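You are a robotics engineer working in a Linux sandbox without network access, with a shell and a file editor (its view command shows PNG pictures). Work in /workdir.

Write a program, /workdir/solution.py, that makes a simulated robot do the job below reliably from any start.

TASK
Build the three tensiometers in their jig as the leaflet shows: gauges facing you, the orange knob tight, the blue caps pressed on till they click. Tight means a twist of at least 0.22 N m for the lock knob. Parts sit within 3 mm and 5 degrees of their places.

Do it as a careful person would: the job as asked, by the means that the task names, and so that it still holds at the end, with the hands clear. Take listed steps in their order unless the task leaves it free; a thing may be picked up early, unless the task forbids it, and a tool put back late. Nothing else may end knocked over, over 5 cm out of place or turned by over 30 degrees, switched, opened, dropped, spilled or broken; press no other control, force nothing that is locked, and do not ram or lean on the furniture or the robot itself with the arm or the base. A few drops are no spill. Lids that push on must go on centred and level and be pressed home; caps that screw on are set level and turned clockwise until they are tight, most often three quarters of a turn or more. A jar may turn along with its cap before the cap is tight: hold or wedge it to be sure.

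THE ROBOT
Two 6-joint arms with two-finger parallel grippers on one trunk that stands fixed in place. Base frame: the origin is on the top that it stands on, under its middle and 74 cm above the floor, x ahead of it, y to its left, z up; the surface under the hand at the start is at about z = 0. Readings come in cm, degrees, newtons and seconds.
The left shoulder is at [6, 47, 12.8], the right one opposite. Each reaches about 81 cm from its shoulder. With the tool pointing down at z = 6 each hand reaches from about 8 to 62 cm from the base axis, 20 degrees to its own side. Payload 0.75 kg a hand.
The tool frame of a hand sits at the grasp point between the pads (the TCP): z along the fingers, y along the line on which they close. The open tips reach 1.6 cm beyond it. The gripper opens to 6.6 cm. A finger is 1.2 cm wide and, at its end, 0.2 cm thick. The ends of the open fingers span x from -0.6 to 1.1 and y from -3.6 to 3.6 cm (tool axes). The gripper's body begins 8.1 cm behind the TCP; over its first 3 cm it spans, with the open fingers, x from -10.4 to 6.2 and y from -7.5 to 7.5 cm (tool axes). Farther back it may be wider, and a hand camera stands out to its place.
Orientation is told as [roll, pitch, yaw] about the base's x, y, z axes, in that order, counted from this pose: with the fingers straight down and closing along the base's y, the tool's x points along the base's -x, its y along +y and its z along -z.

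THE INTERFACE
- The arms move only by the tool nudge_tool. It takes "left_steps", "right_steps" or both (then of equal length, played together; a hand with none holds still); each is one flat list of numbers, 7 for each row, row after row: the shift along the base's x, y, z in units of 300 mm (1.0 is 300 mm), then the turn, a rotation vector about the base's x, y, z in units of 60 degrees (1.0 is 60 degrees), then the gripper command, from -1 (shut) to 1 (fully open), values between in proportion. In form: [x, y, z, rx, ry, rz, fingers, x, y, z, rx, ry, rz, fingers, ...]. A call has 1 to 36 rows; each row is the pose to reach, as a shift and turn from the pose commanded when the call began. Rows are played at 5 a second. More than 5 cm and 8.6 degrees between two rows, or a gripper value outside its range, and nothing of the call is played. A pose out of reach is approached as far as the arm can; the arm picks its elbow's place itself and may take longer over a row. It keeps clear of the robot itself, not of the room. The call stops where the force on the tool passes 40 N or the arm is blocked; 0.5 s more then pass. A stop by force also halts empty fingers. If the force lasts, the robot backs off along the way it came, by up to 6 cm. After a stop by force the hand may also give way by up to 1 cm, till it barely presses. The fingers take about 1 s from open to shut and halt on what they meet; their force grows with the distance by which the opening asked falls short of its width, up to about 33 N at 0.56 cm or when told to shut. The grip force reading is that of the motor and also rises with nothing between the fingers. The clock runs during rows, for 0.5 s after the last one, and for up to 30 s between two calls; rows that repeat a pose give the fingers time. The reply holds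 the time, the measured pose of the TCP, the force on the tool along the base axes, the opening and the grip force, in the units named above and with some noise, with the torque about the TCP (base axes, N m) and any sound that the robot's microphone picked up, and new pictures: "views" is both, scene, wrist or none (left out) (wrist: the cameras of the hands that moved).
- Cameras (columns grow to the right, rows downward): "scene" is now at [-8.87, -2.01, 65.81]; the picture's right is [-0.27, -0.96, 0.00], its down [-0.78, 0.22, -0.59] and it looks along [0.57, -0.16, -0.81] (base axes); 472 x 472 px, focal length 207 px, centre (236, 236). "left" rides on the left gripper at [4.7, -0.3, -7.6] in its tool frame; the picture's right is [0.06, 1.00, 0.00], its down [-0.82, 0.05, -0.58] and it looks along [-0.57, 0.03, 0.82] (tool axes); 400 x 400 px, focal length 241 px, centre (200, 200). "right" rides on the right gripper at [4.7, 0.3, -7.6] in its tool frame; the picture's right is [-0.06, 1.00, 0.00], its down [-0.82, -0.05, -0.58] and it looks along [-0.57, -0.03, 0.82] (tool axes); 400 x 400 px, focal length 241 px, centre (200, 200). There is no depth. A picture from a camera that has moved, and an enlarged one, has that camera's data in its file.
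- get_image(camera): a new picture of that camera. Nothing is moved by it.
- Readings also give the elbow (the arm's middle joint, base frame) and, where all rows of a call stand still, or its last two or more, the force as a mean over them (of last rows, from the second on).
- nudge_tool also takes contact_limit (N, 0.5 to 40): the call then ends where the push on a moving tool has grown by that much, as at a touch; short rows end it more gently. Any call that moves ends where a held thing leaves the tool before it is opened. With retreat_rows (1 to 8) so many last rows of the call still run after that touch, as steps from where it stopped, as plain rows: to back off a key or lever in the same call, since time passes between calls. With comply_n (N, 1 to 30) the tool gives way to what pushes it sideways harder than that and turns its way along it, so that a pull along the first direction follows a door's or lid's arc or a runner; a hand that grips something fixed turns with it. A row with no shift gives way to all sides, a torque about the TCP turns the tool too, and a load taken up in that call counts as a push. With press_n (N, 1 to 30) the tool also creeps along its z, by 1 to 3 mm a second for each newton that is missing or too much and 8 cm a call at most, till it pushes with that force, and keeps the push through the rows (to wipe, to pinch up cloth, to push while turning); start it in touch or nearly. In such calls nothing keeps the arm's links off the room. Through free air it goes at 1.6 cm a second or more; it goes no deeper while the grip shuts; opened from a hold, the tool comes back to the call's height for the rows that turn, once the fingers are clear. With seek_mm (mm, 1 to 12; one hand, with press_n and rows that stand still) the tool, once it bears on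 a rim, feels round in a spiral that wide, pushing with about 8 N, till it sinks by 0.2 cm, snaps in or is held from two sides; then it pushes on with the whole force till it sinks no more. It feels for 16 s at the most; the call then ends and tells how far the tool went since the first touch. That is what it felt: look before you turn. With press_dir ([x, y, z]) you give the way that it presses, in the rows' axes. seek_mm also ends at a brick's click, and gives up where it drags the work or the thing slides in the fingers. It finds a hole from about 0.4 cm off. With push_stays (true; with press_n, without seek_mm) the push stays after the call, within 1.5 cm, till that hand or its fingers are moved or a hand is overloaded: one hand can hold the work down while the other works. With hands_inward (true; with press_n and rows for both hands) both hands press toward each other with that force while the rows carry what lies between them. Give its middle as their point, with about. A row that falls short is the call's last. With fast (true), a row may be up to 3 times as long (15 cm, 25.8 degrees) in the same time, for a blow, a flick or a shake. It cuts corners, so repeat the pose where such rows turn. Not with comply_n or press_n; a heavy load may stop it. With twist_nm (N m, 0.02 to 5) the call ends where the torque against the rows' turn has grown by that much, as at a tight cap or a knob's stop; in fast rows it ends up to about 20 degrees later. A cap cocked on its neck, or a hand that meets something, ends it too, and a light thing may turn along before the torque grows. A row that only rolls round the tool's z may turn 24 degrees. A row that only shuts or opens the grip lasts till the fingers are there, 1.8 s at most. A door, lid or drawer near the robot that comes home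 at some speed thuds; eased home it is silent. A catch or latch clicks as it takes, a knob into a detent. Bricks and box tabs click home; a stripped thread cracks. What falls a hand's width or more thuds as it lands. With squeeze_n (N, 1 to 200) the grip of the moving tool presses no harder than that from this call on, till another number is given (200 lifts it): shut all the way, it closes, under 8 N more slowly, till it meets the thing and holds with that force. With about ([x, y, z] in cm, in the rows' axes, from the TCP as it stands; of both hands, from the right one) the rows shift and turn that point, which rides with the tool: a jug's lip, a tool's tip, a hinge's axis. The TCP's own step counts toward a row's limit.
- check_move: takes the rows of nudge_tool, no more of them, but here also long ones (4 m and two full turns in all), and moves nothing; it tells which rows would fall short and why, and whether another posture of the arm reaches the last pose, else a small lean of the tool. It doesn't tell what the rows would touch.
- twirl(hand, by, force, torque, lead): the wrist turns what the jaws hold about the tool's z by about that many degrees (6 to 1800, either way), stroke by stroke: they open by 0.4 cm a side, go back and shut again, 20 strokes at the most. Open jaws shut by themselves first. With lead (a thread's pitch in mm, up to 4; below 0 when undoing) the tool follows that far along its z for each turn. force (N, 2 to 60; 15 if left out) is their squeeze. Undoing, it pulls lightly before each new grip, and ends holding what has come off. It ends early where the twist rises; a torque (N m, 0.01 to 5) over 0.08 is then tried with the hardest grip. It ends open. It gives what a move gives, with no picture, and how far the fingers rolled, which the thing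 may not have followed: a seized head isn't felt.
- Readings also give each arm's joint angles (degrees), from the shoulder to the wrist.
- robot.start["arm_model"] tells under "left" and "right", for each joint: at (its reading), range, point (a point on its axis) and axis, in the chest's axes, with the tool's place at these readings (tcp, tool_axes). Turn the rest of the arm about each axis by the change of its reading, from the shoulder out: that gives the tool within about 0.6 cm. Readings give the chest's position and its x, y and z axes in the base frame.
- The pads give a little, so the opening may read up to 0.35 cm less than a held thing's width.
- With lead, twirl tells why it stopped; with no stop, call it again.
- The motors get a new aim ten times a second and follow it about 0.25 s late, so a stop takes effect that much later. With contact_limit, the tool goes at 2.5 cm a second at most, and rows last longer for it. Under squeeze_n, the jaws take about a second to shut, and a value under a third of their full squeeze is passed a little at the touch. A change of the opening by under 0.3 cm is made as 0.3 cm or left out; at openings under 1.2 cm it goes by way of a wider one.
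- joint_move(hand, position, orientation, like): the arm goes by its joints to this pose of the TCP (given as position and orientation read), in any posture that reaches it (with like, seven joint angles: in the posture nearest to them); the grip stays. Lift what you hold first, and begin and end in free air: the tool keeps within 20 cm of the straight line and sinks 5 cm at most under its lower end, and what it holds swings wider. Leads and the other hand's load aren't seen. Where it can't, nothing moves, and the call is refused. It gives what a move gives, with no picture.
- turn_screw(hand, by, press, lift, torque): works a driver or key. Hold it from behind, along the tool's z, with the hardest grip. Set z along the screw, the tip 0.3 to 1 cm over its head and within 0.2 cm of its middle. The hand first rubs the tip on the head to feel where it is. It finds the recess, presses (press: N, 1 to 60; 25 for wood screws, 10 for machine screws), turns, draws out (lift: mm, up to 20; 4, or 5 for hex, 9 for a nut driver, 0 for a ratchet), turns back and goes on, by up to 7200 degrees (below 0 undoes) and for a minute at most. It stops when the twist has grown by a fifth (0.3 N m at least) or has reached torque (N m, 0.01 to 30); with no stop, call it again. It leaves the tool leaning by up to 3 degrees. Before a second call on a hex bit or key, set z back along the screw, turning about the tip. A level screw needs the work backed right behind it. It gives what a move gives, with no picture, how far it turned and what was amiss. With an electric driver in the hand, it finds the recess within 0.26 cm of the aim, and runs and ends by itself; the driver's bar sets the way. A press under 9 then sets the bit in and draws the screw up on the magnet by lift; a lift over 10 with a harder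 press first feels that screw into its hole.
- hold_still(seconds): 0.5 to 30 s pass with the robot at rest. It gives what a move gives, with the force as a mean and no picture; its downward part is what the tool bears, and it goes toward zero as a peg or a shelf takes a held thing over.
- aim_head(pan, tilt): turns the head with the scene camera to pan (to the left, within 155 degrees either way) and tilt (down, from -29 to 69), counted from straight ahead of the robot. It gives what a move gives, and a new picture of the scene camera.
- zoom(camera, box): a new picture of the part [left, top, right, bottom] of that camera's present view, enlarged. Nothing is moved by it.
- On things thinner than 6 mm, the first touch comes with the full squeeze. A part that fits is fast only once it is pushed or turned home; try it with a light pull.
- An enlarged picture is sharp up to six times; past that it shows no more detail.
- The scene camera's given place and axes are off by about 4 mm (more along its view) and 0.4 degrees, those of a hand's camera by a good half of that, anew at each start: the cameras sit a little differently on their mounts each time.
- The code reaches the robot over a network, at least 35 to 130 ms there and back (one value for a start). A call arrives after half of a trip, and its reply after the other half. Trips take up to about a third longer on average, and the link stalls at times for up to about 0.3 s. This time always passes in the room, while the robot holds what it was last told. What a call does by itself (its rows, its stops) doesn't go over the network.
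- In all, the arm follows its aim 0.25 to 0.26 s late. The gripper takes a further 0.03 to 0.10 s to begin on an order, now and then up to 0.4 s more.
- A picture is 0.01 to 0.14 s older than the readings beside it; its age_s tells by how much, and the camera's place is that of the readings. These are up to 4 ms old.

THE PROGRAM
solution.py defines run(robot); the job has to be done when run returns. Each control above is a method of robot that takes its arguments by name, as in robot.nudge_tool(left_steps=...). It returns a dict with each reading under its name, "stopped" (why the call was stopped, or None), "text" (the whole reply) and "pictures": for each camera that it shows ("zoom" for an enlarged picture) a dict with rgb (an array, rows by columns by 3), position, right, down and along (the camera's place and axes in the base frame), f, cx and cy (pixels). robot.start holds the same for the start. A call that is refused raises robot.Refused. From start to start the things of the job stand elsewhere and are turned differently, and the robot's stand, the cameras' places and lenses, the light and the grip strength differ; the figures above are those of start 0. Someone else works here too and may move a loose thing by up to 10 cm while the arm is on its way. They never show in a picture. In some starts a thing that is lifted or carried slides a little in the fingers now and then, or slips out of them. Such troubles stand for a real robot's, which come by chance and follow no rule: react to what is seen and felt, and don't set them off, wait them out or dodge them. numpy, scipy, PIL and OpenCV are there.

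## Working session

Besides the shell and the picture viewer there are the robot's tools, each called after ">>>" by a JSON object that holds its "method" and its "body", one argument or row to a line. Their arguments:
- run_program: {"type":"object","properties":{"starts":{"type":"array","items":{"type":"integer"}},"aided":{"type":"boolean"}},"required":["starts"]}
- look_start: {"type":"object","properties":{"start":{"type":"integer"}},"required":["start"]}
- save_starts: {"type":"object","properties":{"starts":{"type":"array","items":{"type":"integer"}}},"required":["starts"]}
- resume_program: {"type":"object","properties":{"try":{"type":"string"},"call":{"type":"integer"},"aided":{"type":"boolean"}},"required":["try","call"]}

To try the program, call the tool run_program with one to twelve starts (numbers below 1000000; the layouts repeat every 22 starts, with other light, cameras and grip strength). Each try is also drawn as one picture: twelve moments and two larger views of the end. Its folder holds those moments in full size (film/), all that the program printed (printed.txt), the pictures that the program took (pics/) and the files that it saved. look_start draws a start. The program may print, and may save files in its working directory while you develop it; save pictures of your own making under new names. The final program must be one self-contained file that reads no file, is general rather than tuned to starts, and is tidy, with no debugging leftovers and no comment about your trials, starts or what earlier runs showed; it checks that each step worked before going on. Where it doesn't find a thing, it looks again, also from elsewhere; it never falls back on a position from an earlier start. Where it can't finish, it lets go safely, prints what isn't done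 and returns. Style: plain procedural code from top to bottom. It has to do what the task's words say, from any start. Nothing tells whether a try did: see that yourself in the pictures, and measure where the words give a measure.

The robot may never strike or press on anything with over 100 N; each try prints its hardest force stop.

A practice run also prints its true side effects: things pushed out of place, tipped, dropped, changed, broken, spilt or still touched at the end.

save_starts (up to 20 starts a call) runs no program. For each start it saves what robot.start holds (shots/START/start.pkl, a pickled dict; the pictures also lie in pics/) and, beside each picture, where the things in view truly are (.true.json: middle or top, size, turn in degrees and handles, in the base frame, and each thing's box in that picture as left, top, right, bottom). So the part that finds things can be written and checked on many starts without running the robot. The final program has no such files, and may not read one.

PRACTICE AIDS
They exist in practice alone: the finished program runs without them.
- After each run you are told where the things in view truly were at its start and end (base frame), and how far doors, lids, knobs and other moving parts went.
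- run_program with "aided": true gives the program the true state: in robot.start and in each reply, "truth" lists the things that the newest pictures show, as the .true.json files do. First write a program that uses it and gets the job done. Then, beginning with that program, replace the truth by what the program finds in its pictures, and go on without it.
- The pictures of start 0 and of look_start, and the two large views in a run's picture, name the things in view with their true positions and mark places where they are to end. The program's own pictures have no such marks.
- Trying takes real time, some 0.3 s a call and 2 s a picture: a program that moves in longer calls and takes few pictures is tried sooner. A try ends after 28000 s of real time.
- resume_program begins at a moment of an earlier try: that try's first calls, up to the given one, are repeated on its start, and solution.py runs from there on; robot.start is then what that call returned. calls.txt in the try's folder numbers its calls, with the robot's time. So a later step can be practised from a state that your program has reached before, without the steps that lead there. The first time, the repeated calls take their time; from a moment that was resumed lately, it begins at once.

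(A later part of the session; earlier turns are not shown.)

View /workdir/tmp/a.png

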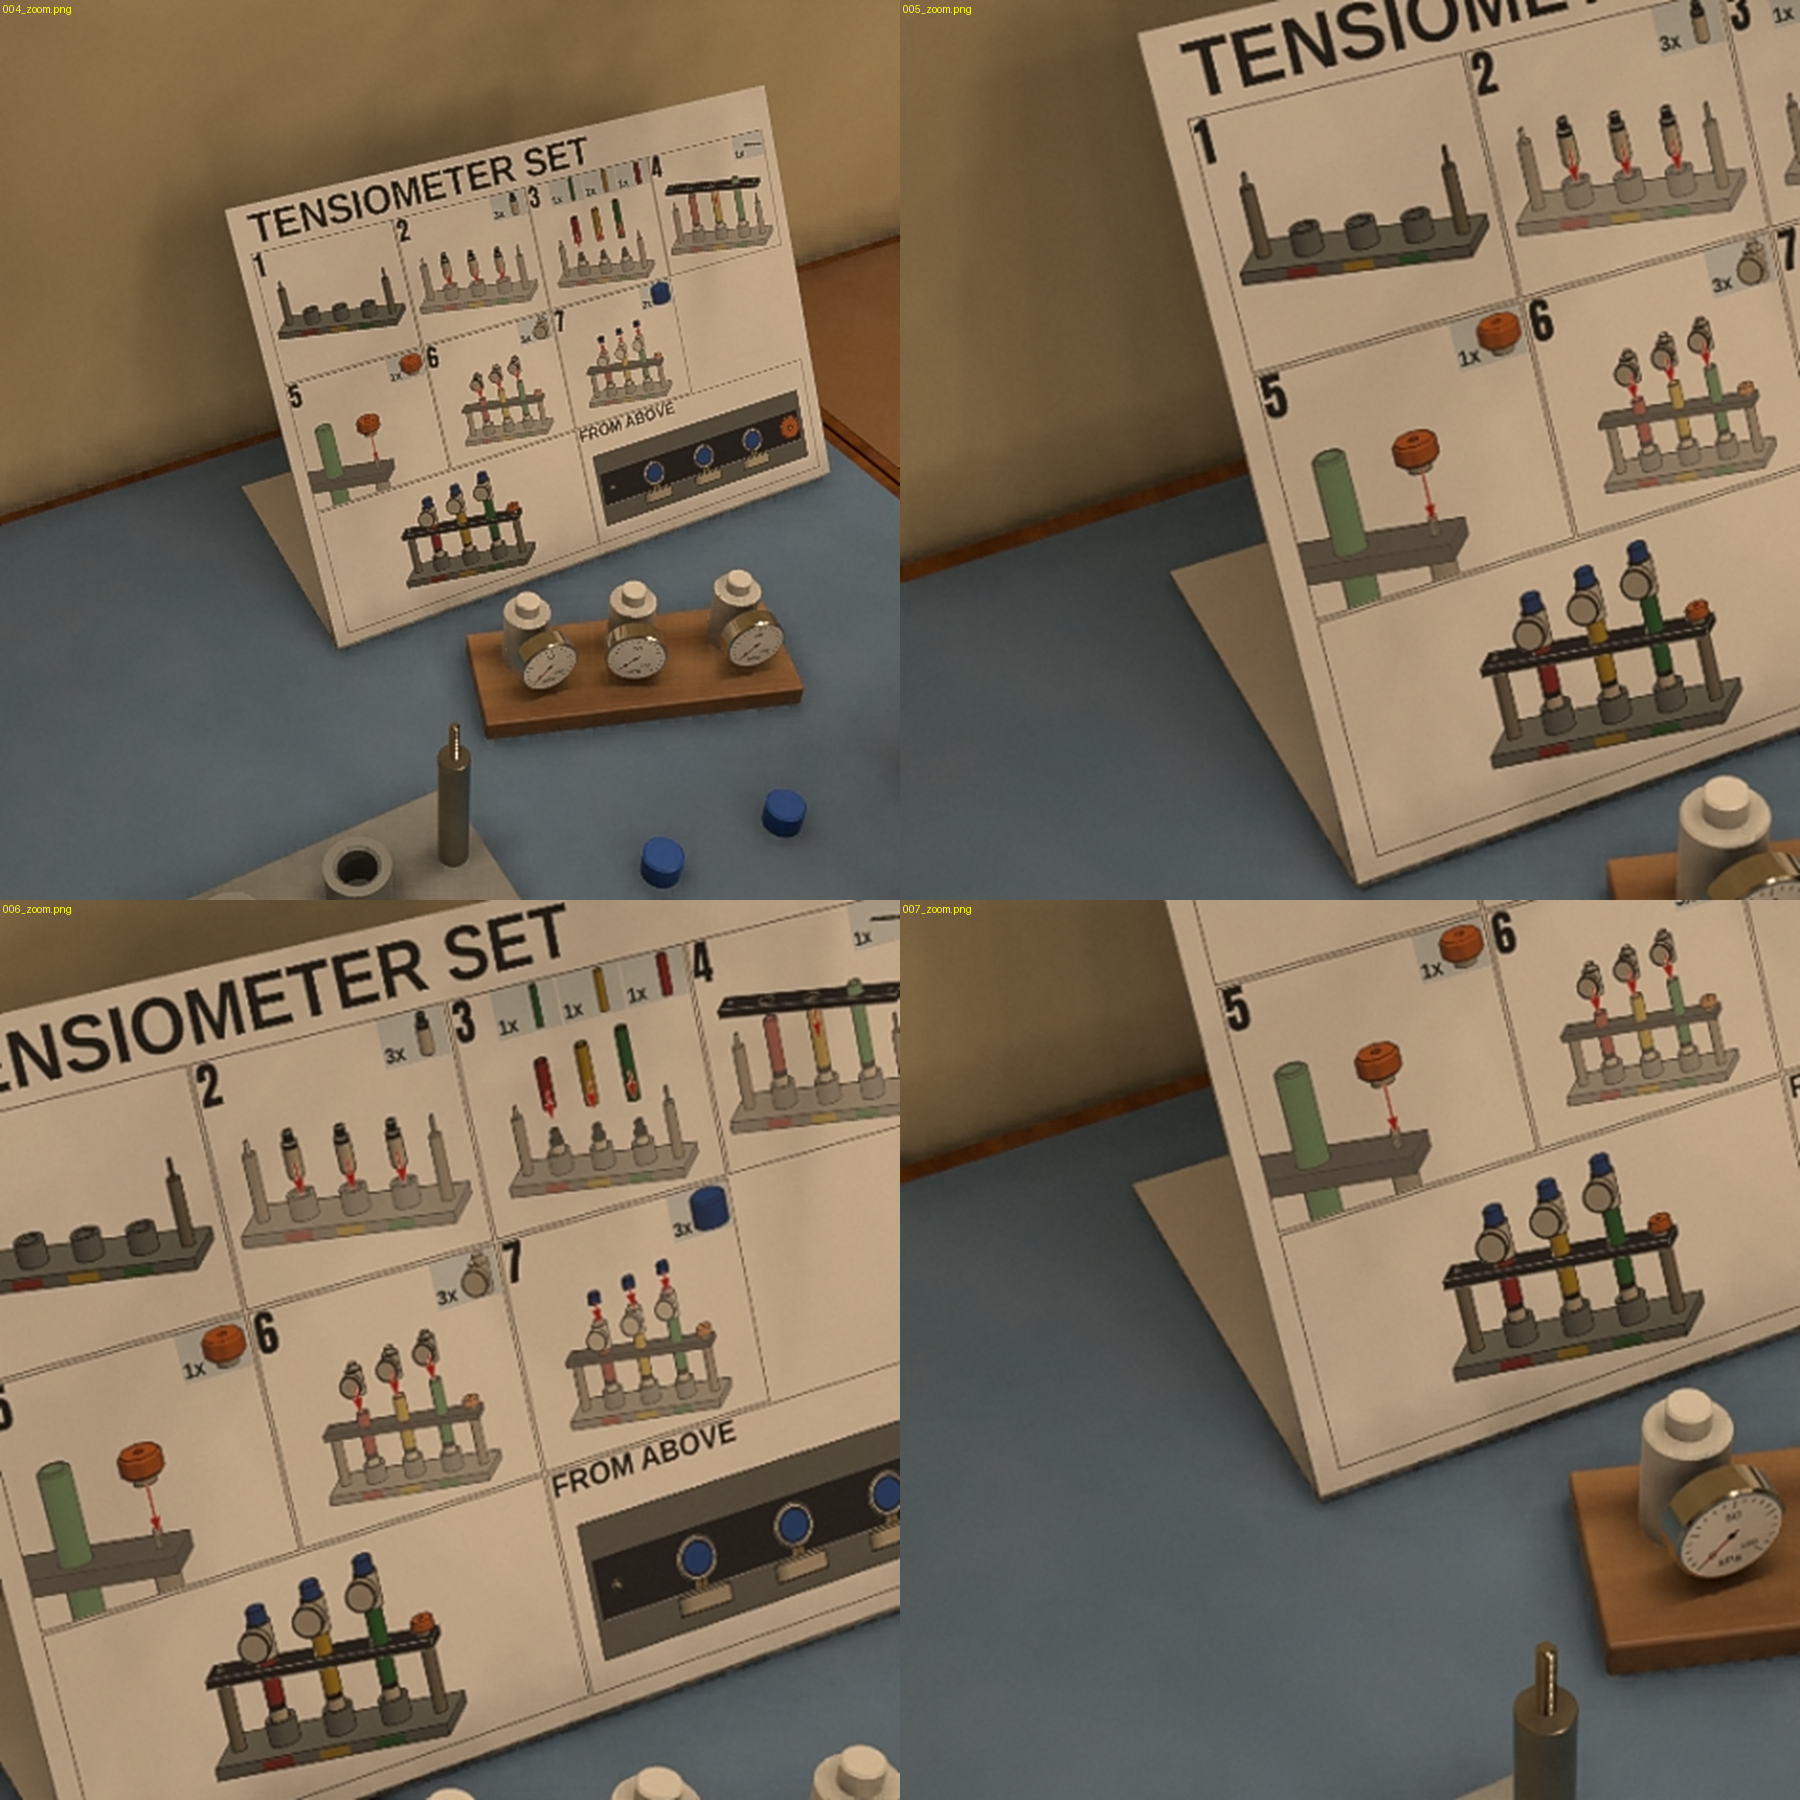

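View /workdir/tmp/b.png

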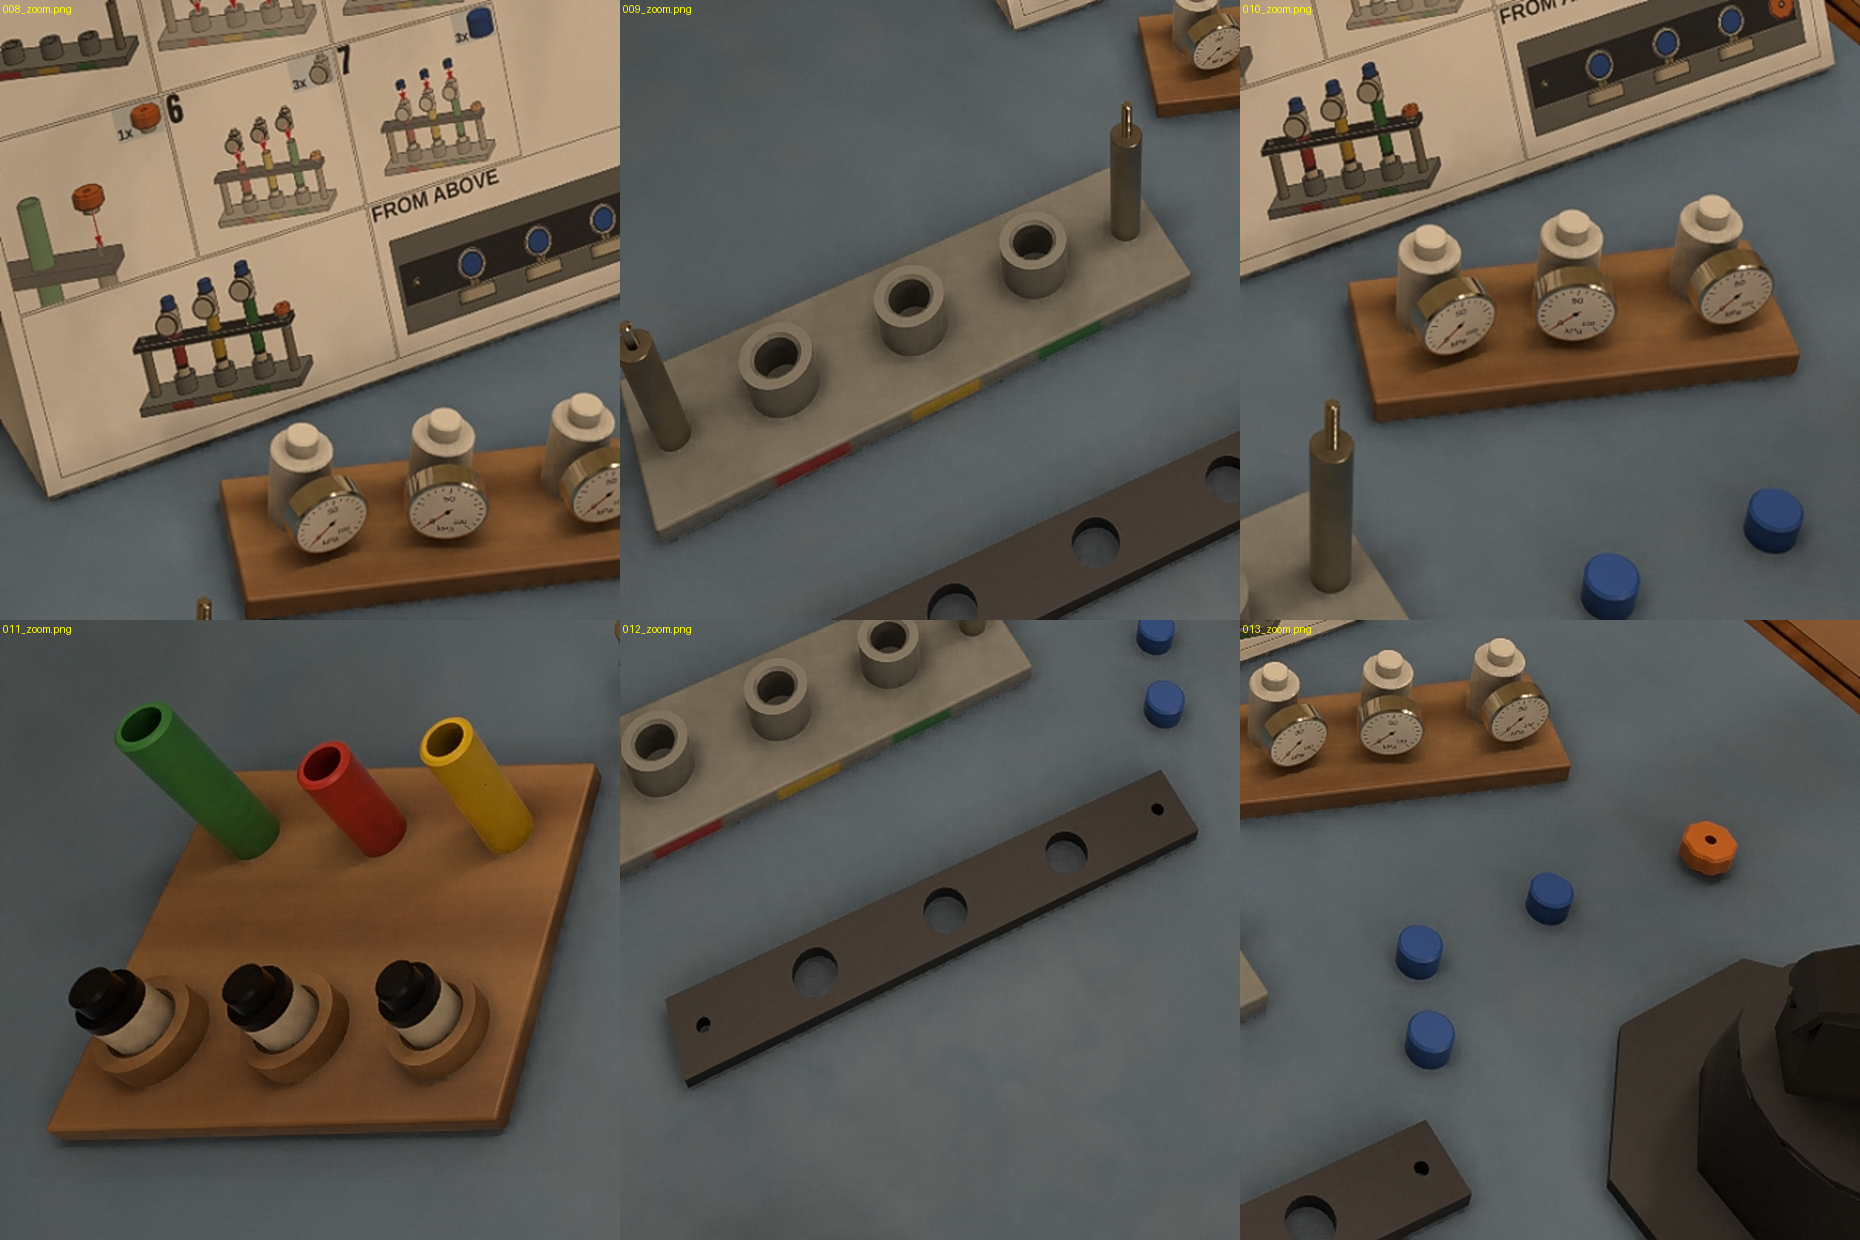

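View /workdir/runs/003_start0/film.png

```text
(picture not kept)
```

```bash
cd /workdir; ls runs/003_start0/film; python3 -c "
from PIL import Image
import glob
for f in sorted(glob.glob('runs/003_start0/film/*')): 
    try: print(f, Image.open(f).size)
    except Exception as e: print(f)
"; grep -l jig -r shots/*/pics/*.true.json | head; cat shots/*/pics/*.true.json | grep -o '"name": "[a-z ]*"' | sort | uniq -c
```

```text
00_0s.png
01_0s.png
02_0s.png
03_6s.png
04_6s.png
05_6s.png
06_6s.png
07_6s.png
08_6s.png
09_6s.png
10_6s.png
11_6s.png
runs/003_start0/film/00_0s.png (640, 400)
runs/003_start0/film/01_0s.png (640, 400)
runs/003_start0/film/02_0s.png (640, 400)
runs/003_start0/film/03_6s.png (640, 400)
runs/003_start0/film/04_6s.png (640, 400)
runs/003_start0/film/05_6s.png (640, 400)
runs/003_start0/film/06_6s.png (640, 400)
runs/003_start0/film/07_6s.png (640, 400)
runs/003_start0/film/08_6s.png (640, 400)
runs/003_start0/film/09_6s.png (640, 400)
runs/003_start0/film/10_6s.png (640, 400)
runs/003_start0/film/11_6s.png (640, 400)
    198 "name": "filler cap"
     63 "name": "gauge board"
    195 "name": "gauge head"
     15 "name": "leaflet"
     66 "name": "lock knob"
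    198 "name": "porous tip"
     48 "name": "shaft board"
     66 "name": "steady bar"
    198 "name": "tensiometer shaft"
```

```bash
cd /workdir; cat > tmp/jigpos.py <<'EOF'
import pickle, json, numpy as np, cv2
for i in range(22):
    s=pickle.load(open(f'shots/{i}/start.pkl','rb')); p=s['pictures']['scene']
    t=json.load(open(f'shots/{i}/pics/000_scene.true.json'))['things']
    X,Y=np.meshgrid(np.arange(60,0,-0.25),np.arange(40,-70,-0.25),indexing='ij')
    P=np.stack([X,Y,0*X+1.6],-1)-p['position']
    z=P@p['along']; u=p['cx']+p['f']*(P@p['right'])/z-.5; v=p['cy']+p['f']*(P@p['down'])/z-.5
    im=cv2.remap(p['rgb'],u.astype('f4'),v.astype('f4'),cv2.INTER_LINEAR).astype(float)
    ch=im/im.sum(-1,keepdims=True)
    tab=np.median(ch[(X>5)&(X<40)&(abs(Y)<30)],0); tb=np.median(im.sum(-1)[(X>5)&(X<40)&(abs(Y)<30)])
    rb=np.log(im[...,0]/im[...,2]+1e-3)-np.log(tab[0]/tab[2])
    m=((rb>0.2)&(rb<0.8)&(im.sum(-1)>0.85*tb)&(X<45)&(Y>-50)&(Y<20)).astype('u1')
    m=cv2.morphologyEx(m,cv2.MORPH_CLOSE,np.ones((5,5),'u1')); m=cv2.morphologyEx(m,cv2.MORPH_OPEN,np.ones((11,11),'u1'))
    n,l,st,c=cv2.connectedComponentsWithStats(m); k=1+np.argmax(st[1:,4])
    (cx,cy),(w,h),a=cv2.minAreaRect(np.stack([X[l==k],Y[l==k]],1).astype('f4'))
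    if w<h: w,h,a=h,w,a+90
    a=a%180-180
    d=np.array([np.cos(np.radians(a)),np.sin(np.radians(a))]); c=np.array([cx,cy])
    L=np.array([6,47]);R=np.array([6,-47])
    so=[c+k*6.5*d for k in(-1,0,1)]
    tips=[np.array(x['centre'][:2]) for x in t if x['name']=='porous tip']; sh=[np.array(x['centre'][:2]) for x in t if x['name']=='tensiometer shaft']
    f=lambda ps,o:' '.join('%.0f'%np.linalg.norm(q-o) for q in ps)
    print(i,'jig %.1f %.1f yaw %.0f (%.1f x %.1f)'%(cx,cy,a,w,h),'| L: sock',f(so,L),'tips',f(tips,L),'| R: sock',f(so,R),'tips',f(tips,R),'shafts',f(sh,R))
EOF
python3 tmp/jigpos.py
```

```text
0 jig 30.4 -13.0 yaw -90 (30.5 x 9.8) | L: sock 59 65 71 tips 30 33 36 | R: sock 47 42 37 tips 75 69 63 shafts 67 61 74
1 jig 29.7 -11.9 yaw -91 (30.3 x 9.4) | L: sock 58 63 70 tips 26 31 36 | R: sock 48 42 37 tips 76 69 63 shafts 72 66 78
/workdir/tmp/jigpos.py:11: RuntimeWarning: divide by zero encountered in divide
  rb=np.log(im[...,0]/im[...,2]+1e-3)-np.log(tab[0]/tab[2])
/workdir/tmp/jigpos.py:11: RuntimeWarning: invalid value encountered in divide
  rb=np.log(im[...,0]/im[...,2]+1e-3)-np.log(tab[0]/tab[2])
/workdir/tmp/jigpos.py:9: RuntimeWarning: invalid value encountered in divide
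  ch=im/im.sum(-1,keepdims=True)
Traceback (most recent call last):
  File "/workdir/tmp/jigpos.py", line 14, in <module>
    n,l,st,c=cv2.connectedComponentsWithStats(m); k=1+np.argmax(st[1:,4])
                                                      ~~~~~~~~~^^^^^^^^^^
ValueError: attempt to get argmax of an empty sequence
```

```bash
cd /workdir; sed -i 's/\.astype(float)$/.astype(float)+1/' tmp/jigpos.py; python3 tmp/jigpos.py
```

```text
0 jig 30.4 -13.0 yaw -90 (30.5 x 9.8) | L: sock 59 65 71 tips 30 33 36 | R: sock 47 42 37 tips 75 69 63 shafts 67 61 74
1 jig 29.7 -11.9 yaw -91 (30.3 x 9.4) | L: sock 58 63 70 tips 26 31 36 | R: sock 48 42 37 tips 76 69 63 shafts 72 66 78
2 jig 29.8 -12.2 yaw -90 (30.5 x 9.0) | L: sock 58 64 70 tips 26 31 37 | R: sock 48 42 37 tips 74 68 62 shafts 71 65 76
3 jig 30.4 -11.5 yaw -91 (30.5 x 9.9) | L: sock 58 63 69 tips 25 31 37 | R: sock 49 43 38 tips 72 66 60 shafts 69 63 74
4 jig 34.9 -26.5 yaw -91 (30.5 x 8.9) | L: sock 73 79 85 tips 42 46 51 | R: sock 40 35 32 tips 62 56 50 shafts 56 50 63
5 jig 31.0 -11.6 yaw -90 (30.8 x 9.0) | L: sock 58 64 70 tips 27 33 39 | R: sock 49 43 38 tips 73 68 62 shafts 71 66 77
6 jig 30.0 -2.1 yaw -90 (30.8 x 9.0) | L: sock 49 55 61 tips 32 35 39 | R: sock 57 51 45 tips 83 77 71 shafts 80 74 85
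7 jig 34.9 -23.2 yaw -90 (23.0 x 9.7) | L: sock 70 76 82 tips 42 48 54 | R: sock 42 37 34 tips 54 48 43 shafts 53 48 58
8 jig 35.5 -27.2 yaw -90 (31.0 x 9.0) | L: sock 74 80 86 tips 42 48 54 | R: sock 39 36 32 tips 54 49 44 shafts 55 50 59
9 jig 30.2 -22.5 yaw -90 (30.5 x 9.0) | L: sock 68 74 80 tips 35 40 46 | R: sock 39 34 30 tips 68 62 56 shafts 64 59 70
10 jig 25.5 -6.9 yaw -89 (30.3 x 8.8) | L: sock 51 57 63 tips 29 31 33 | R: sock 51 45 39 tips 81 75 69 shafts 74 68 80
11 jig 30.9 -12.0 yaw -90 (30.0 x 8.8) | L: sock 58 64 70 tips 29 35 41 | R: sock 48 43 38 tips 75 70 65 shafts 75 71 80
12 jig 29.8 -17.1 yaw -90 (30.7 x 9.5) | L: sock 62 68 75 tips 30 33 37 | R: sock 43 38 33 tips 73 67 61 shafts 65 59 71
13 jig 35.2 -27.5 yaw -90 (31.0 x 10.0) | L: sock 74 80 86 tips 40 46 51 | R: sock 39 35 32 tips 59 53 47 shafts 55 49 61
14 jig 30.8 -12.3 yaw -90 (30.5 x 8.5) | L: sock 58 64 70 tips 30 36 42 | R: sock 48 43 38 tips 72 68 65 shafts 76 73 79
15 jig 29.8 -11.1 yaw -90 (30.2 x 8.5) | L: sock 57 63 69 tips 33 34 36 | R: sock 49 43 38 tips 80 74 68 shafts 73 67 79
16 jig 30.3 -12.1 yaw -91 (30.3 x 8.9) | L: sock 58 64 70 tips 30 34 38 | R: sock 48 42 37 tips 78 72 66 shafts 74 68 80
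17 jig 31.2 -12.2 yaw -91 (30.8 x 9.1) | L: sock 58 64 70 tips 26 30 35 | R: sock 48 43 38 tips 75 69 63 shafts 70 63 76
18 jig 25.0 -7.5 yaw -90 (30.5 x 9.5) | L: sock 52 58 64 tips 21 27 33 | R: sock 50 44 38 tips 78 72 67 shafts 77 72 82
19 jig 25.1 -7.2 yaw -90 (31.0 x 9.8) | L: sock 51 58 64 tips 31 37 43 | R: sock 50 44 38 tips 78 73 69 shafts 80 76 84
20 jig 30.1 -21.2 yaw -90 (30.5 x 8.7) | L: sock 66 72 79 tips 37 43 49 | R: sock 40 35 31 tips 63 59 54 shafts 65 61 69
21 jig 29.6 -1.1 yaw -90 (30.2 x 8.8) | L: sock 48 54 60 tips 19 22 27 | R: sock 57 52 46 tips 84 78 71 shafts 77 71 84
```

```bash
cd /workdir; cat > dev.py <<'EOF'
import numpy as np, pickle, time
from scipy.spatial.transform import Rotation as Rot
R0 = np.diag([-1., 1., -1.])
LOG = []
class Rec:
    def __init__(s, robot):
        s.robot = robot; s.start = robot.start; s.last = robot.start; s.Refused = robot.Refused; s.n = 0
        LOG.append(dict(call='start', args={}, r=robot.start, n=0))
    def __getattr__(s, name):
        def f(**kw):
            t = time.time()
            s.n += 1
            r = getattr(s.robot, name)(**kw)
            if 'left_position' in r: s.last = r
            LOG.append(dict(call=name, args=kw, r=r, n=s.n, real=time.time() - t))
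            return r
        return f
def dump():
    pickle.dump(LOG, open('log.pkl', 'wb'))
def rot(rpy): return Rot.from_euler('xyz', rpy, degrees=True).as_matrix() @ R0
def rpy(R): return Rot.from_matrix(R @ R0).as_euler('xyz', degrees=True)
def pose(r, hand): return np.array(r[hand + '_position']), rot(r[hand + '_orientation'])
def tool(az, lean, roll=0):
    return Rot.from_euler('z', az, degrees=True).as_matrix() @ Rot.from_euler('y', -lean, degrees=True).as_matrix() @ Rot.from_euler('z', roll, degrees=True).as_matrix() @ R0
GRIP = {'left': 1., 'right': 1.}
def rows(dp, rv, g, step=3.0, turn=7.0, hold=0):
    n = max(1, int(np.ceil(max(np.linalg.norm(dp) / step, np.degrees(np.linalg.norm(rv)) / turn))))
    out = []
    for k in list(range(1, n + 1)) + [n] * hold:
        out += list(np.array(dp) * k / n / 30) + list(np.degrees(rv) * k / n / 60) + [g]
    return [float(x) for x in out]
def shift(rb, hand, dp, rv=(0, 0, 0), step=3.0, hold=0, **kw):
    return rb.nudge_tool(**{hand + '_steps': rows(np.array(dp, float), np.array(rv, float), GRIP[hand], step=step, hold=hold)}, **kw)
def go(rb, hand, p, R, step=3.0, hold=1, **kw):
    p0, Ra = pose(rb.last, hand)
    return shift(rb, hand, np.array(p) - p0, Rot.from_matrix(R @ Ra.T).as_rotvec(), step=step, hold=hold, **kw)
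def look_at(target, az, lean, dist):
    R = tool(az, lean)
    along = R @ np.array([-0.57, 0, 0.82]); cam = np.array(target) - dist * along
    return cam - R @ np.array([4.7, 0, -7.6]), R
def px(p, P):
    d = np.array(P) - p['position']
    return p['cx'] + p['f'] * (d @ p['right']) / (d @ p['along']), p['cy'] + p['f'] * (d @ p['down']) / (d @ p['along'])
def zoom_at(rb, cam, pic, P, w):
    u, v = px(pic, P); n = pic['rgb'].shape[0]
    u = int(np.clip(u, w, n - w)); v = int(np.clip(v, w, n - w))
    return rb.zoom(camera=cam, box=[u - w, v - w, u + w, v + w])
EOF
cat > solution.py <<'EOF'
import sys; sys.path.insert(0, '/workdir')
from dev import *
def run(robot):
    rb = Rec(robot)
    t0 = time.time()
    try:
        go(rb, 'left', [25, 30, 28], tool(0, 0))
        J = np.array([30.4, -13, 4])
        for az, lean, dist, off in [(0, -10, 28, 0), (0, 0, 25, 0), (0, 15, 25, 0), (30, 0, 28, 0), (60, 0, 28, 0), (90, 0, 28, 0), (90, 25, 28, 0), (60, 25, 28, 0), (60, 45, 28, 0), (30, 25, 28, 0), (0, 0, 32, 0), (-30, 0, 30, 0), (-60, 0, 30, 0), (-90, -10, 30, 0), (0, 0, 22, 0)]:
            p, R = look_at(J, az, lean, dist)
            r = go(rb, 'right', p, R, views='wrist')
            print(rb.n, az, lean, np.round(p, 2), np.round(rpy(R), 1), r['right_position'], r['right_orientation'], r['right_joint angles'], r['stopped'], round(time.time() - t0))
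        pic = r['pictures']['right']
        for y in (-26, -19.5, -13, -6.5, 0):
            zoom_at(rb, 'right', pic, [30.4, y, 4 if -20 < y < -3 else 9], 50)
        p0, R = pose(rb.last, 'right')
        for d in [(0.1, 0, 0), (0.1, 0, 0), (0.1, 0, 0), (-0.1, 0, 0), (-0.1, 0, 0), (-0.1, 0, 0), (-0.1, 0, 0), (-0.1, 0, 0), (-0.1, 0, 0), (0, .1, 0), (0, .1, 0), (0, .1, 0), (0, .1, 0), (0, -.1, 0), (0, -.1, 0), (0, -.1, 0), (0, -.1, 0), (0, -.1, 0), (0, 0, .1), (0, 0, .1), (0, 0, .1), (0, 0, .1), (0, 0, -.1), (0, 0, -.1), (0, 0, -.1), (0, 0, -.1), (0, 0, 0), (0, 0, 0)]:
            r = shift(rb, 'right', d)
            print(rb.n, d, np.round(np.array(r['right_position']) - p0, 2), r['right_orientation'], r['right_contact_force'], r['t'], round(time.time() - t0, 1))
        r = rb.get_image(camera='right')
        go(rb, 'right', [28, -35, 25], tool(0, 0))
        for T, az, lean, dist in [([38.3, -43.1, 4], 0, 0, 20), ([38.3, -43.1, 4], 0, 25, 20), ([38.3, -43.1, 4], 60, 0, 20), ([23, -49, 1], 0, 0, 16), ([23, -49, 1], 0, -20, 16)]:
            p, R = look_at(T, az, lean, dist)
            r = go(rb, 'right', p, R, views='wrist')
            print(rb.n, az, lean, np.round(p, 2), r['right_position'], r['right_orientation'], r['stopped'])
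            zoom_at(rb, 'right', r['pictures']['right'], T, 90)
        go(rb, 'right', [25, -55, 28], tool(0, 0))
        for T, az, lean, dist in [([27.4, 17.5, 5], -27, 0, 26), ([27.4, 17.5, 5], -27, 25, 26), ([27.4, 17.5, 5], -90, 25, 26), (J, -70, 20, 32), (J, -70, 40, 28), (J, -40, 20, 32), (J, -90, 30, 32)]:
            p, R = look_at(T, az, lean, dist)
            r = go(rb, 'left', p, R, views='wrist')
            print(rb.n, az, lean, np.round(p, 2), r['left_position'], r['left_orientation'], r['left_joint angles'], r['stopped'])
            zoom_at(rb, 'left', r['pictures']['left'], T, 110)
        go(rb, 'left', [25, 40, 28], tool(0, 0))
        r = rb.aim_head(pan=-16, tilt=56)
        for T, w in [(J, 55), ([15.5, -15.7, 1], 55), ([27.4, 17.5, 5], 40)]:
            zoom_at(rb, 'scene', r['pictures']['scene'], T, w)
        print(time.time() - t0)
    finally:
        dump()
EOF
```

```text
(no output)
```

>>> {"method": "run_program", "body": {
  "starts": [0],
  "aided": true
}}

```text
start 0: the program ran to its end; ended at 83 s after 81 calls; force stops 0; side effects: none; picture: runs/004_start0/film.png
truly, at the start (base frame, cm): porous tip middle [26.5, 24.9, 4.9], turned 153.0 degrees; tensiometer shaft middle [31.2, 15.6, 5.4], turned 153.0 degrees; gauge head middle [40.6, -36.9, 4.4], turned -96.0 degrees; porous tip middle [23.7, 19.4, 4.9], turned 153.0 degrees; tensiometer shaft middle [28.4, 10.0, 6.4], turned 153.0 degrees; gauge head middle [38.3, -43.1, 4.4], turned -119.0 degrees; porous tip middle [20.9, 13.8, 4.9], turned 153.0 degrees; tensiometer shaft middle [34.0, 21.1, 7.4], turned 153.0 degrees; gauge head middle [35.9, -49.9, 4.4], turned -104.0 degrees; steady bar middle [15.5, -15.7, 0.6], turned -93.0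 degrees; filler cap middle [20.2, -33.6, 0.9], turned -180.0 degrees; filler cap middle [24.8, -36.2, 0.9], turned -167.0 degrees; filler cap middle [24.2, -44.7, 0.9], turned -178.0 degrees; lock knob middle [22.4, -54.6, 1.1], turned 167.0 degrees; shaft board middle [27.4, 17.5, 1.8], turned -117.0 degrees; gauge board middle [38.1, -43.2, 1.5], turned -110.0 degrees
truly, at the end (base frame, cm): porous tip middle [26.5, 24.9, 4.9], turned 153.0 degrees; tensiometer shaft middle [31.2, 15.6, 5.4], turned 153.0 degrees; gauge head middle [40.6, -36.9, 4.4], turned -96.0 degrees; porous tip middle [23.7, 19.4, 4.9], turned 153.0 degrees; tensiometer shaft middle [28.4, 10.0, 6.4], turned 153.0 degrees; gauge head middle [38.3, -43.1, 4.4], turned -119.0 degrees; porous tip middle [20.9, 13.8, 4.9], turned 153.0 degrees; tensiometer shaft middle [34.0, 21.1, 7.4], turned 153.0 degrees; gauge head middle [35.9, -49.9, 4.4], turned -104.0 degrees; steady bar middle [15.5, -15.7, 0.6], turned -93.0 degrees; filler cap middle [20.2, -33.6, 0.9], turned -180.0 degrees; filler cap middle [24.8, -36.2, 0.9], turned -167.0 degrees; filler cap middle [24.2, -44.7, 0.9], turned -178.0 degrees; lock knob middle [22.4, -54.6, 1.1], turned 167.0 degrees; gauge board middle [38.1, -43.2, 1.5], turned -110.0 degrees; shaft board middle [27.4, 17.5, 1.8], turned -117.0 degrees
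0.4   0.03 -0.01] [-0.4, 2.4, -0.4] [-0.8, -3.3, -2.0] 38.7 58.8
35 (0, -0.1, 0) [-0.4   0.04  0.  ] [-0.4, 2.4, -0.4] [0.0, -2.4, -1.3] 39.5 59.4
36 (0, -0.1, 0) [-0.4   0.04  0.01] [-0.4, 2.4, -0.4] [0.6, -0.5, -1.4] 40.2 60.8
37 (0, -0.1, 0) [-0.41  0.05  0.02] [-0.4, 2.4, -0.4] [1.4, 2.2, -0.4] 41.0 61.8
38 (0, -0.1, 0) [-0.42  0.02  0.  ] [-0.4, 2.4, -0.4] [3.2, 6.1, 1.0] 41.7 62.7
39 (0, -0.1, 0) [-0.44 -0.01 -0.01] [-0.5, 2.4, -0.4] [3.4, 5.9, 1.6] 42.5 63.3
40 (0, 0, 0.1) [-0.45 -0.03 -0.04] [-0.5, 2.4, -0.4] [3.3, 5.4, -0.2] 43.3 64.0
41 (0, 0, 0.1) [-0.47 -0.06 -0.02] [-0.6, 2.4, -0.4] [2.7, 4.2, -1.0] 44.1 64.7
42 (0, 0, 0.1) [-0.51 -0.13  0.  ] [-0.8, 2.6, -0.4] [1.6, 2.3, -2.9] 44.8 65.4
43 (0, 0, 0.1) [-0.56 -0.2   0.07] [-0.8, 2.6, -0.4] [1.9, 3.9, -1.7] 45.5 66.8
44 (0, 0, -0.1) [-0.56 -0.21  0.08] [-0.8, 2.6, -0.4] [1.4, 3.3, -1.7] 46.3 67.7
45 (0, 0, -0.1) [-0.54 -0.17  0.09] [-0.7, 2.5, -0.4] [1.8, 5.1, 0.8] 47.0 68.3
46 (0, 0, -0.1) [-0.5  -0.11  0.11] [-0.5, 2.4, -0.4] [2.8, 3.2, -0.1] 47.8 69.0
47 (0, 0, -0.1) [-0.46 -0.06  0.1 ] [-0.3, 2.3, -0.4] [1.8, 5.2, 1.0] 48.6 69.7
48 (0, 0, 0) [-0.46 -0.07  0.1 ] [-0.3, 2.3, -0.4] [1.5, 5.3, 1.1] 49.3 70.3
49 (0, 0, 0) [-0.46 -0.08  0.1 ] [-0.3, 2.3, -0.4] [1.1, 4.4, 1.6] 50.1 71.1
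52 0 0 [ 31.6 -43.1  12.8] [31.68, -42.99, 13.56] [0.7, -1.5, -0.3] None
54 0 25 [ 28.51 -43.1    9.14] [28.51, -43.42, 9.04] [0.3, -24.2, -0.3] None
56 60 0 [ 34.95 -48.9   12.8 ] [34.58, -48.5, 12.35] [1.2, -0.7, 60.3] None
58 0 0 [ 18.58 -49.     6.52] [19.06, -49.19, 7.15] [-1.1, -0.1, 0.9] None
60 0 -20 [ 20.73 -49.     7.7 ] [20.22, -49.04, 7.44] [-0.2, 20.4, -0.9] None
63 -27 0 [18.38 22.09 18.72] [18.36, 22.27, 18.93] [-0.5, -0.3, -26.7] [63.3, -15.4, 0.0, 113.9, 0.2, 81.0, 36.5] None
65 -27 25 [14.06 24.3  13.16] [15.82, 23.45, 15.26] [0.2, -14.7, -27.4] [76.1, -24.4, 0.0, 129.9, -12.2, 65.4, 52.8] None
67 -90 25 [27.4  32.47 13.16] [26.83, 32.52, 12.89] [-1.5, -25.4, -89.7] [15.5, -21.3, 0.0, 134.9, 27.9, 63.6, -86.6] None
69 -70 20 [23.87  4.95 16.88] [24.33, 5.34, 16.39] [0.8, -19.2, -70.4] [66.0, 7.2, 0.0, 95.4, 0.8, 58.2, -4.6] None
71 -70 40 [24.07  4.38  8.53] [24.24, 3.84, 9.58] [0.2, -41.0, -70.0] [66.1, 6.4, 0.0, 118.7, 9.8, 14.2, -12.6] None
73 -40 20 [15.77 -0.72 16.88] [20.16, 2.32, 12.07] [-1.0, -30.4, -55.4] [76.4, 7.7, 0.0, 106.8, -15.7, 37.6, 30.8] None
75 -90 30 [30.4   8.05 13.37] [30.09, 7.89, 13.4] [-1.5, -29.8, -88.9] [50.1, 8.1, 0.0, 103.3, 26.3, 48.6, -53.4] None
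127.29603981971741
```

```bash
cd /workdir; D=$(ls -d runs/* | tail -1); ls $D; cat $D/printed.txt
```

```text
calls.txt
film
film.png
log.pkl
pics
printed.txt
solution.py
2 0 -10 [ 21.98 -13.    21.08] [ 0. 10.  0.] [22.22, -12.95, 20.83] [-0.5, 9.6, -0.2] [60.3, 6.8, 0.0, 85.8, 8.1, 92.7, 60.4] None 6
3 0 0 [ 20.85 -13.    16.9 ] [0. 0. 0.] [20.73, -13.08, 17.04] [0.5, 0.4, 0.0] [66.2, 2.7, 0.0, 97.7, 0.6, 79.2, 66.1] None 8
4 0 15 [ 17.84 -13.    13.99] [  0. -15.   0.] [18.38, -13.11, 14.75] [-0.2, -12.0, 0.4] [76.3, 0.3, 0.0, 106.1, -12.2, 71.2, 79.6] None 10
5 30 0 [ 20.65 -18.63  19.36] [ 0.  0. 30.] [20.3, -18.72, 18.98] [0.2, 1.1, 29.8] [62.7, -6.9, 0.0, 105.3, 0.8, 82.5, 32.7] None 13
6 60 0 [ 24.77 -22.75  19.36] [ 0.  0. 60.] [24.88, -22.42, 19.91] [1.3, -0.5, 59.9] [51.6, -9.1, 0.0, 105.9, 1.4, 83.1, -8.5] None 15
7 90 0 [ 30.4  -24.26  19.36] [ 0.  0. 90.] [30.11, -24.51, 19.35] [0.7, -0.3, 90.1] [42.6, -5.0, 0.0, 102.4, 0.6, 82.9, -47.7] None 18
8 90 25 [ 30.4  -29.7   13.16] [  0. -25.  90.] [30.68, -29.53, 13.22] [0.2, -25.2, 90.0] [19.9, -13.4, 0.0, 127.1, 27.5, 60.3, -82.7] None 20
9 60 25 [ 22.05 -27.46  13.16] [ -0. -25.  60.] [22.22, -27.72, 13.43] [-0.7, -24.7, 59.7] [46.0, -33.2, 0.0, 141.9, 6.8, 47.3, -17.1] None 23
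10 60 45 [ 20.99 -29.3    6.9 ] [  0. -45.  60.] [20.77, -28.96, 7.21] [-0.3, -45.7, 60.8] [36.1, -37.8, 0.0, 167.1, 66.5, 18.7, -83.1] None 25
11 30 25 [ 15.94 -21.35  13.16] [ -0. -25.  30.] [20.01, -28.8, 7.11] [0.9, -42.2, 55.8] [45.9, -39.5, 0.0, 165.9, 32.4, 14.0, -39.1] None 27
12 0 0 [ 16.86 -13.    22.64] [0. 0. 0.] [17.01, -12.75, 22.78] [-1.4, -1.1, 1.4] [73.0, 0.7, 0.0, 89.3, -1.4, 91.0, 71.5] None 31
13 -30 0 [19.66 -6.8  21.  ] [  0.   0. -30.] [19.64, -6.69, 20.87] [-0.3, -0.6, -30.5] [71.5, 13.3, 0.0, 76.2, -0.5, 90.9, 102.0] None 35
14 -60 0 [24.2  -2.26 21.  ] [  0.   0. -60.] [24.17, -2.2, 20.97] [0.3, -0.4, -59.6] [68.1, 26.2, 0.0, 56.4, -0.5, 97.3, 127.6] None 37
15 -90 -10 [30.4  -3.74 22.89] [  0.  10. -90.] [30.75, -3.32, 21.98] [0.1, 8.9, -90.5] [58.7, 24.3, 0.0, 57.9, 4.5, 90.0, 149.4] None 39
16 0 0 [ 22.56 -13.    14.44] [0. 0. 0.] [22.66, -13.31, 15.25] [-0.5, 2.5, -0.9] [62.6, 5.8, 0.0, 97.5, 2.1, 78.4, 63.1] None 45
22 (0.1, 0, 0) [ 0.   -0.01  0.  ] [-0.5, 2.5, -0.8] [2.7, 5.4, -1.2] 29.8 48.8
23 (0.1, 0, 0) [-0.01 -0.01  0.  ] [-0.5, 2.5, -0.7] [2.8, 4.2, 0.5] 30.5 50.0
24 (0.1, 0, 0) [0.   0.01 0.  ] [-0.5, 2.4, -0.5] [2.4, 5.1, 0.7] 31.2 51.2
25 (-0.1, 0, 0) [0. 0. 0.] [-0.5, 2.4, -0.5] [2.3, 4.0, 0.3] 32.0 52.2
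26 (-0.1, 0, 0) [0. 0. 0.] [-0.5, 2.4, -0.5] [1.8, 4.7, -0.4] 32.8 53.2
27 (-0.1, 0, 0) [-0.03 -0.05 -0.07] [-0.5, 2.5, -0.5] [3.4, 6.3, 0.9] 33.5 54.0
28 (-0.1, 0, 0) [-0.04 -0.05 -0.07] [-0.5, 2.5, -0.5] [3.2, 4.0, 0.5] 34.2 54.6
29 (-0.1, 0, 0) [-0.11 -0.06 -0.05] [-0.5, 2.4, -0.4] [5.3, 5.3, 0.2] 35.0 55.7
30 (-0.1, 0, 0) [-0.22 -0.07  0.  ] [-0.5, 2.4, -0.4] [3.9, 5.6, 0.2] 35.7 56.4
31 (0, 0.1, 0) [-0.32 -0.02 -0.03] [-0.5, 2.4, -0.4] [2.6, 3.3, 0.3] 36.5 57.0
32 (0, 0.1, 0) [-0.34 -0.01 -0.02] [-0.5, 2.4, -0.4] [1.1, 1.1, -1.1] 37.2 57.6
33 (0, 0.1, 0) [-0.37  0.   -0.02] [-0.4, 2.4, -0.4] [-0.4, -1.5, -1.9] 38.0 58.3
34 (0, 0.1, 0) [-0.4   0.03 -0.01] [-0.4, 2.4, -0.4] [-0.8, -3.3, -2.0] 38.7 58.8
35 (0, -0.1, 0) [-0.4   0.04  0.  ] [-0.4, 2.4, -0.4] [0.0, -2.4, -1.3] 39.5 59.4
36 (0, -0.1, 0) [-0.4   0.04  0.01] [-0.4, 2.4, -0.4] [0.6, -0.5, -1.4] 40.2 60.8
37 (0, -0.1, 0) [-0.41  0.05  0.02] [-0.4, 2.4, -0.4] [1.4, 2.2, -0.4] 41.0 61.8
38 (0, -0.1, 0) [-0.42  0.02  0.  ] [-0.4, 2.4, -0.4] [3.2, 6.1, 1.0] 41.7 62.7
39 (0, -0.1, 0) [-0.44 -0.01 -0.01] [-0.5, 2.4, -0.4] [3.4, 5.9, 1.6] 42.5 63.3
40 (0, 0, 0.1) [-0.45 -0.03 -0.04] [-0.5, 2.4, -0.4] [3.3, 5.4, -0.2] 43.3 64.0
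41 (0, 0, 0.1) [-0.47 -0.06 -0.02] [-0.6, 2.4, -0.4] [2.7, 4.2, -1.0] 44.1 64.7
42 (0, 0, 0.1) [-0.51 -0.13  0.  ] [-0.8, 2.6, -0.4] [1.6, 2.3, -2.9] 44.8 65.4
43 (0, 0, 0.1) [-0.56 -0.2   0.07] [-0.8, 2.6, -0.4] [1.9, 3.9, -1.7] 45.5 66.8
44 (0, 0, -0.1) [-0.56 -0.21  0.08] [-0.8, 2.6, -0.4] [1.4, 3.3, -1.7] 46.3 67.7
45 (0, 0, -0.1) [-0.54 -0.17  0.09] [-0.7, 2.5, -0.4] [1.8, 5.1, 0.8] 47.0 68.3
46 (0, 0, -0.1) [-0.5  -0.11  0.11] [-0.5, 2.4, -0.4] [2.8, 3.2, -0.1] 47.8 69.0
47 (0, 0, -0.1) [-0.46 -0.06  0.1 ] [-0.3, 2.3, -0.4] [1.8, 5.2, 1.0] 48.6 69.7
48 (0, 0, 0) [-0.46 -0.07  0.1 ] [-0.3, 2.3, -0.4] [1.5, 5.3, 1.1] 49.3 70.3
49 (0, 0, 0) [-0.46 -0.08  0.1 ] [-0.3, 2.3, -0.4] [1.1, 4.4, 1.6] 50.1 71.1
52 0 0 [ 31.6 -43.1  12.8] [31.68, -42.99, 13.56] [0.7, -1.5, -0.3] None
54 0 25 [ 28.51 -43.1    9.14] [28.51, -43.42, 9.04] [0.3, -24.2, -0.3] None
56 60 0 [ 34.95 -48.9   12.8 ] [34.58, -48.5, 12.35] [1.2, -0.7, 60.3] None
58 0 0 [ 18.58 -49.     6.52] [19.06, -49.19, 7.15] [-1.1, -0.1, 0.9] None
60 0 -20 [ 20.73 -49.     7.7 ] [20.22, -49.04, 7.44] [-0.2, 20.4, -0.9] None
63 -27 0 [18.38 22.09 18.72] [18.36, 22.27, 18.93] [-0.5, -0.3, -26.7] [63.3, -15.4, 0.0, 113.9, 0.2, 81.0, 36.5] None
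65 -27 25 [14.06 24.3  13.16] [15.82, 23.45, 15.26] [0.2, -14.7, -27.4] [76.1, -24.4, 0.0, 129.9, -12.2, 65.4, 52.8] None
67 -90 25 [27.4  32.47 13.16] [26.83, 32.52, 12.89] [-1.5, -25.4, -89.7] [15.5, -21.3, 0.0, 134.9, 27.9, 63.6, -86.6] None
69 -70 20 [23.87  4.95 16.88] [24.33, 5.34, 16.39] [0.8, -19.2, -70.4] [66.0, 7.2, 0.0, 95.4, 0.8, 58.2, -4.6] None
71 -70 40 [24.07  4.38  8.53] [24.24, 3.84, 9.58] [0.2, -41.0, -70.0] [66.1, 6.4, 0.0, 118.7, 9.8, 14.2, -12.6] None
73 -40 20 [15.77 -0.72 16.88] [20.16, 2.32, 12.07] [-1.0, -30.4, -55.4] [76.4, 7.7, 0.0, 106.8, -15.7, 37.6, 30.8] None
75 -90 30 [30.4   8.05 13.37] [30.09, 7.89, 13.4] [-1.5, -29.8, -88.9] [50.1, 8.1, 0.0, 103.3, 26.3, 48.6, -53.4] None
127.29603981971741
```

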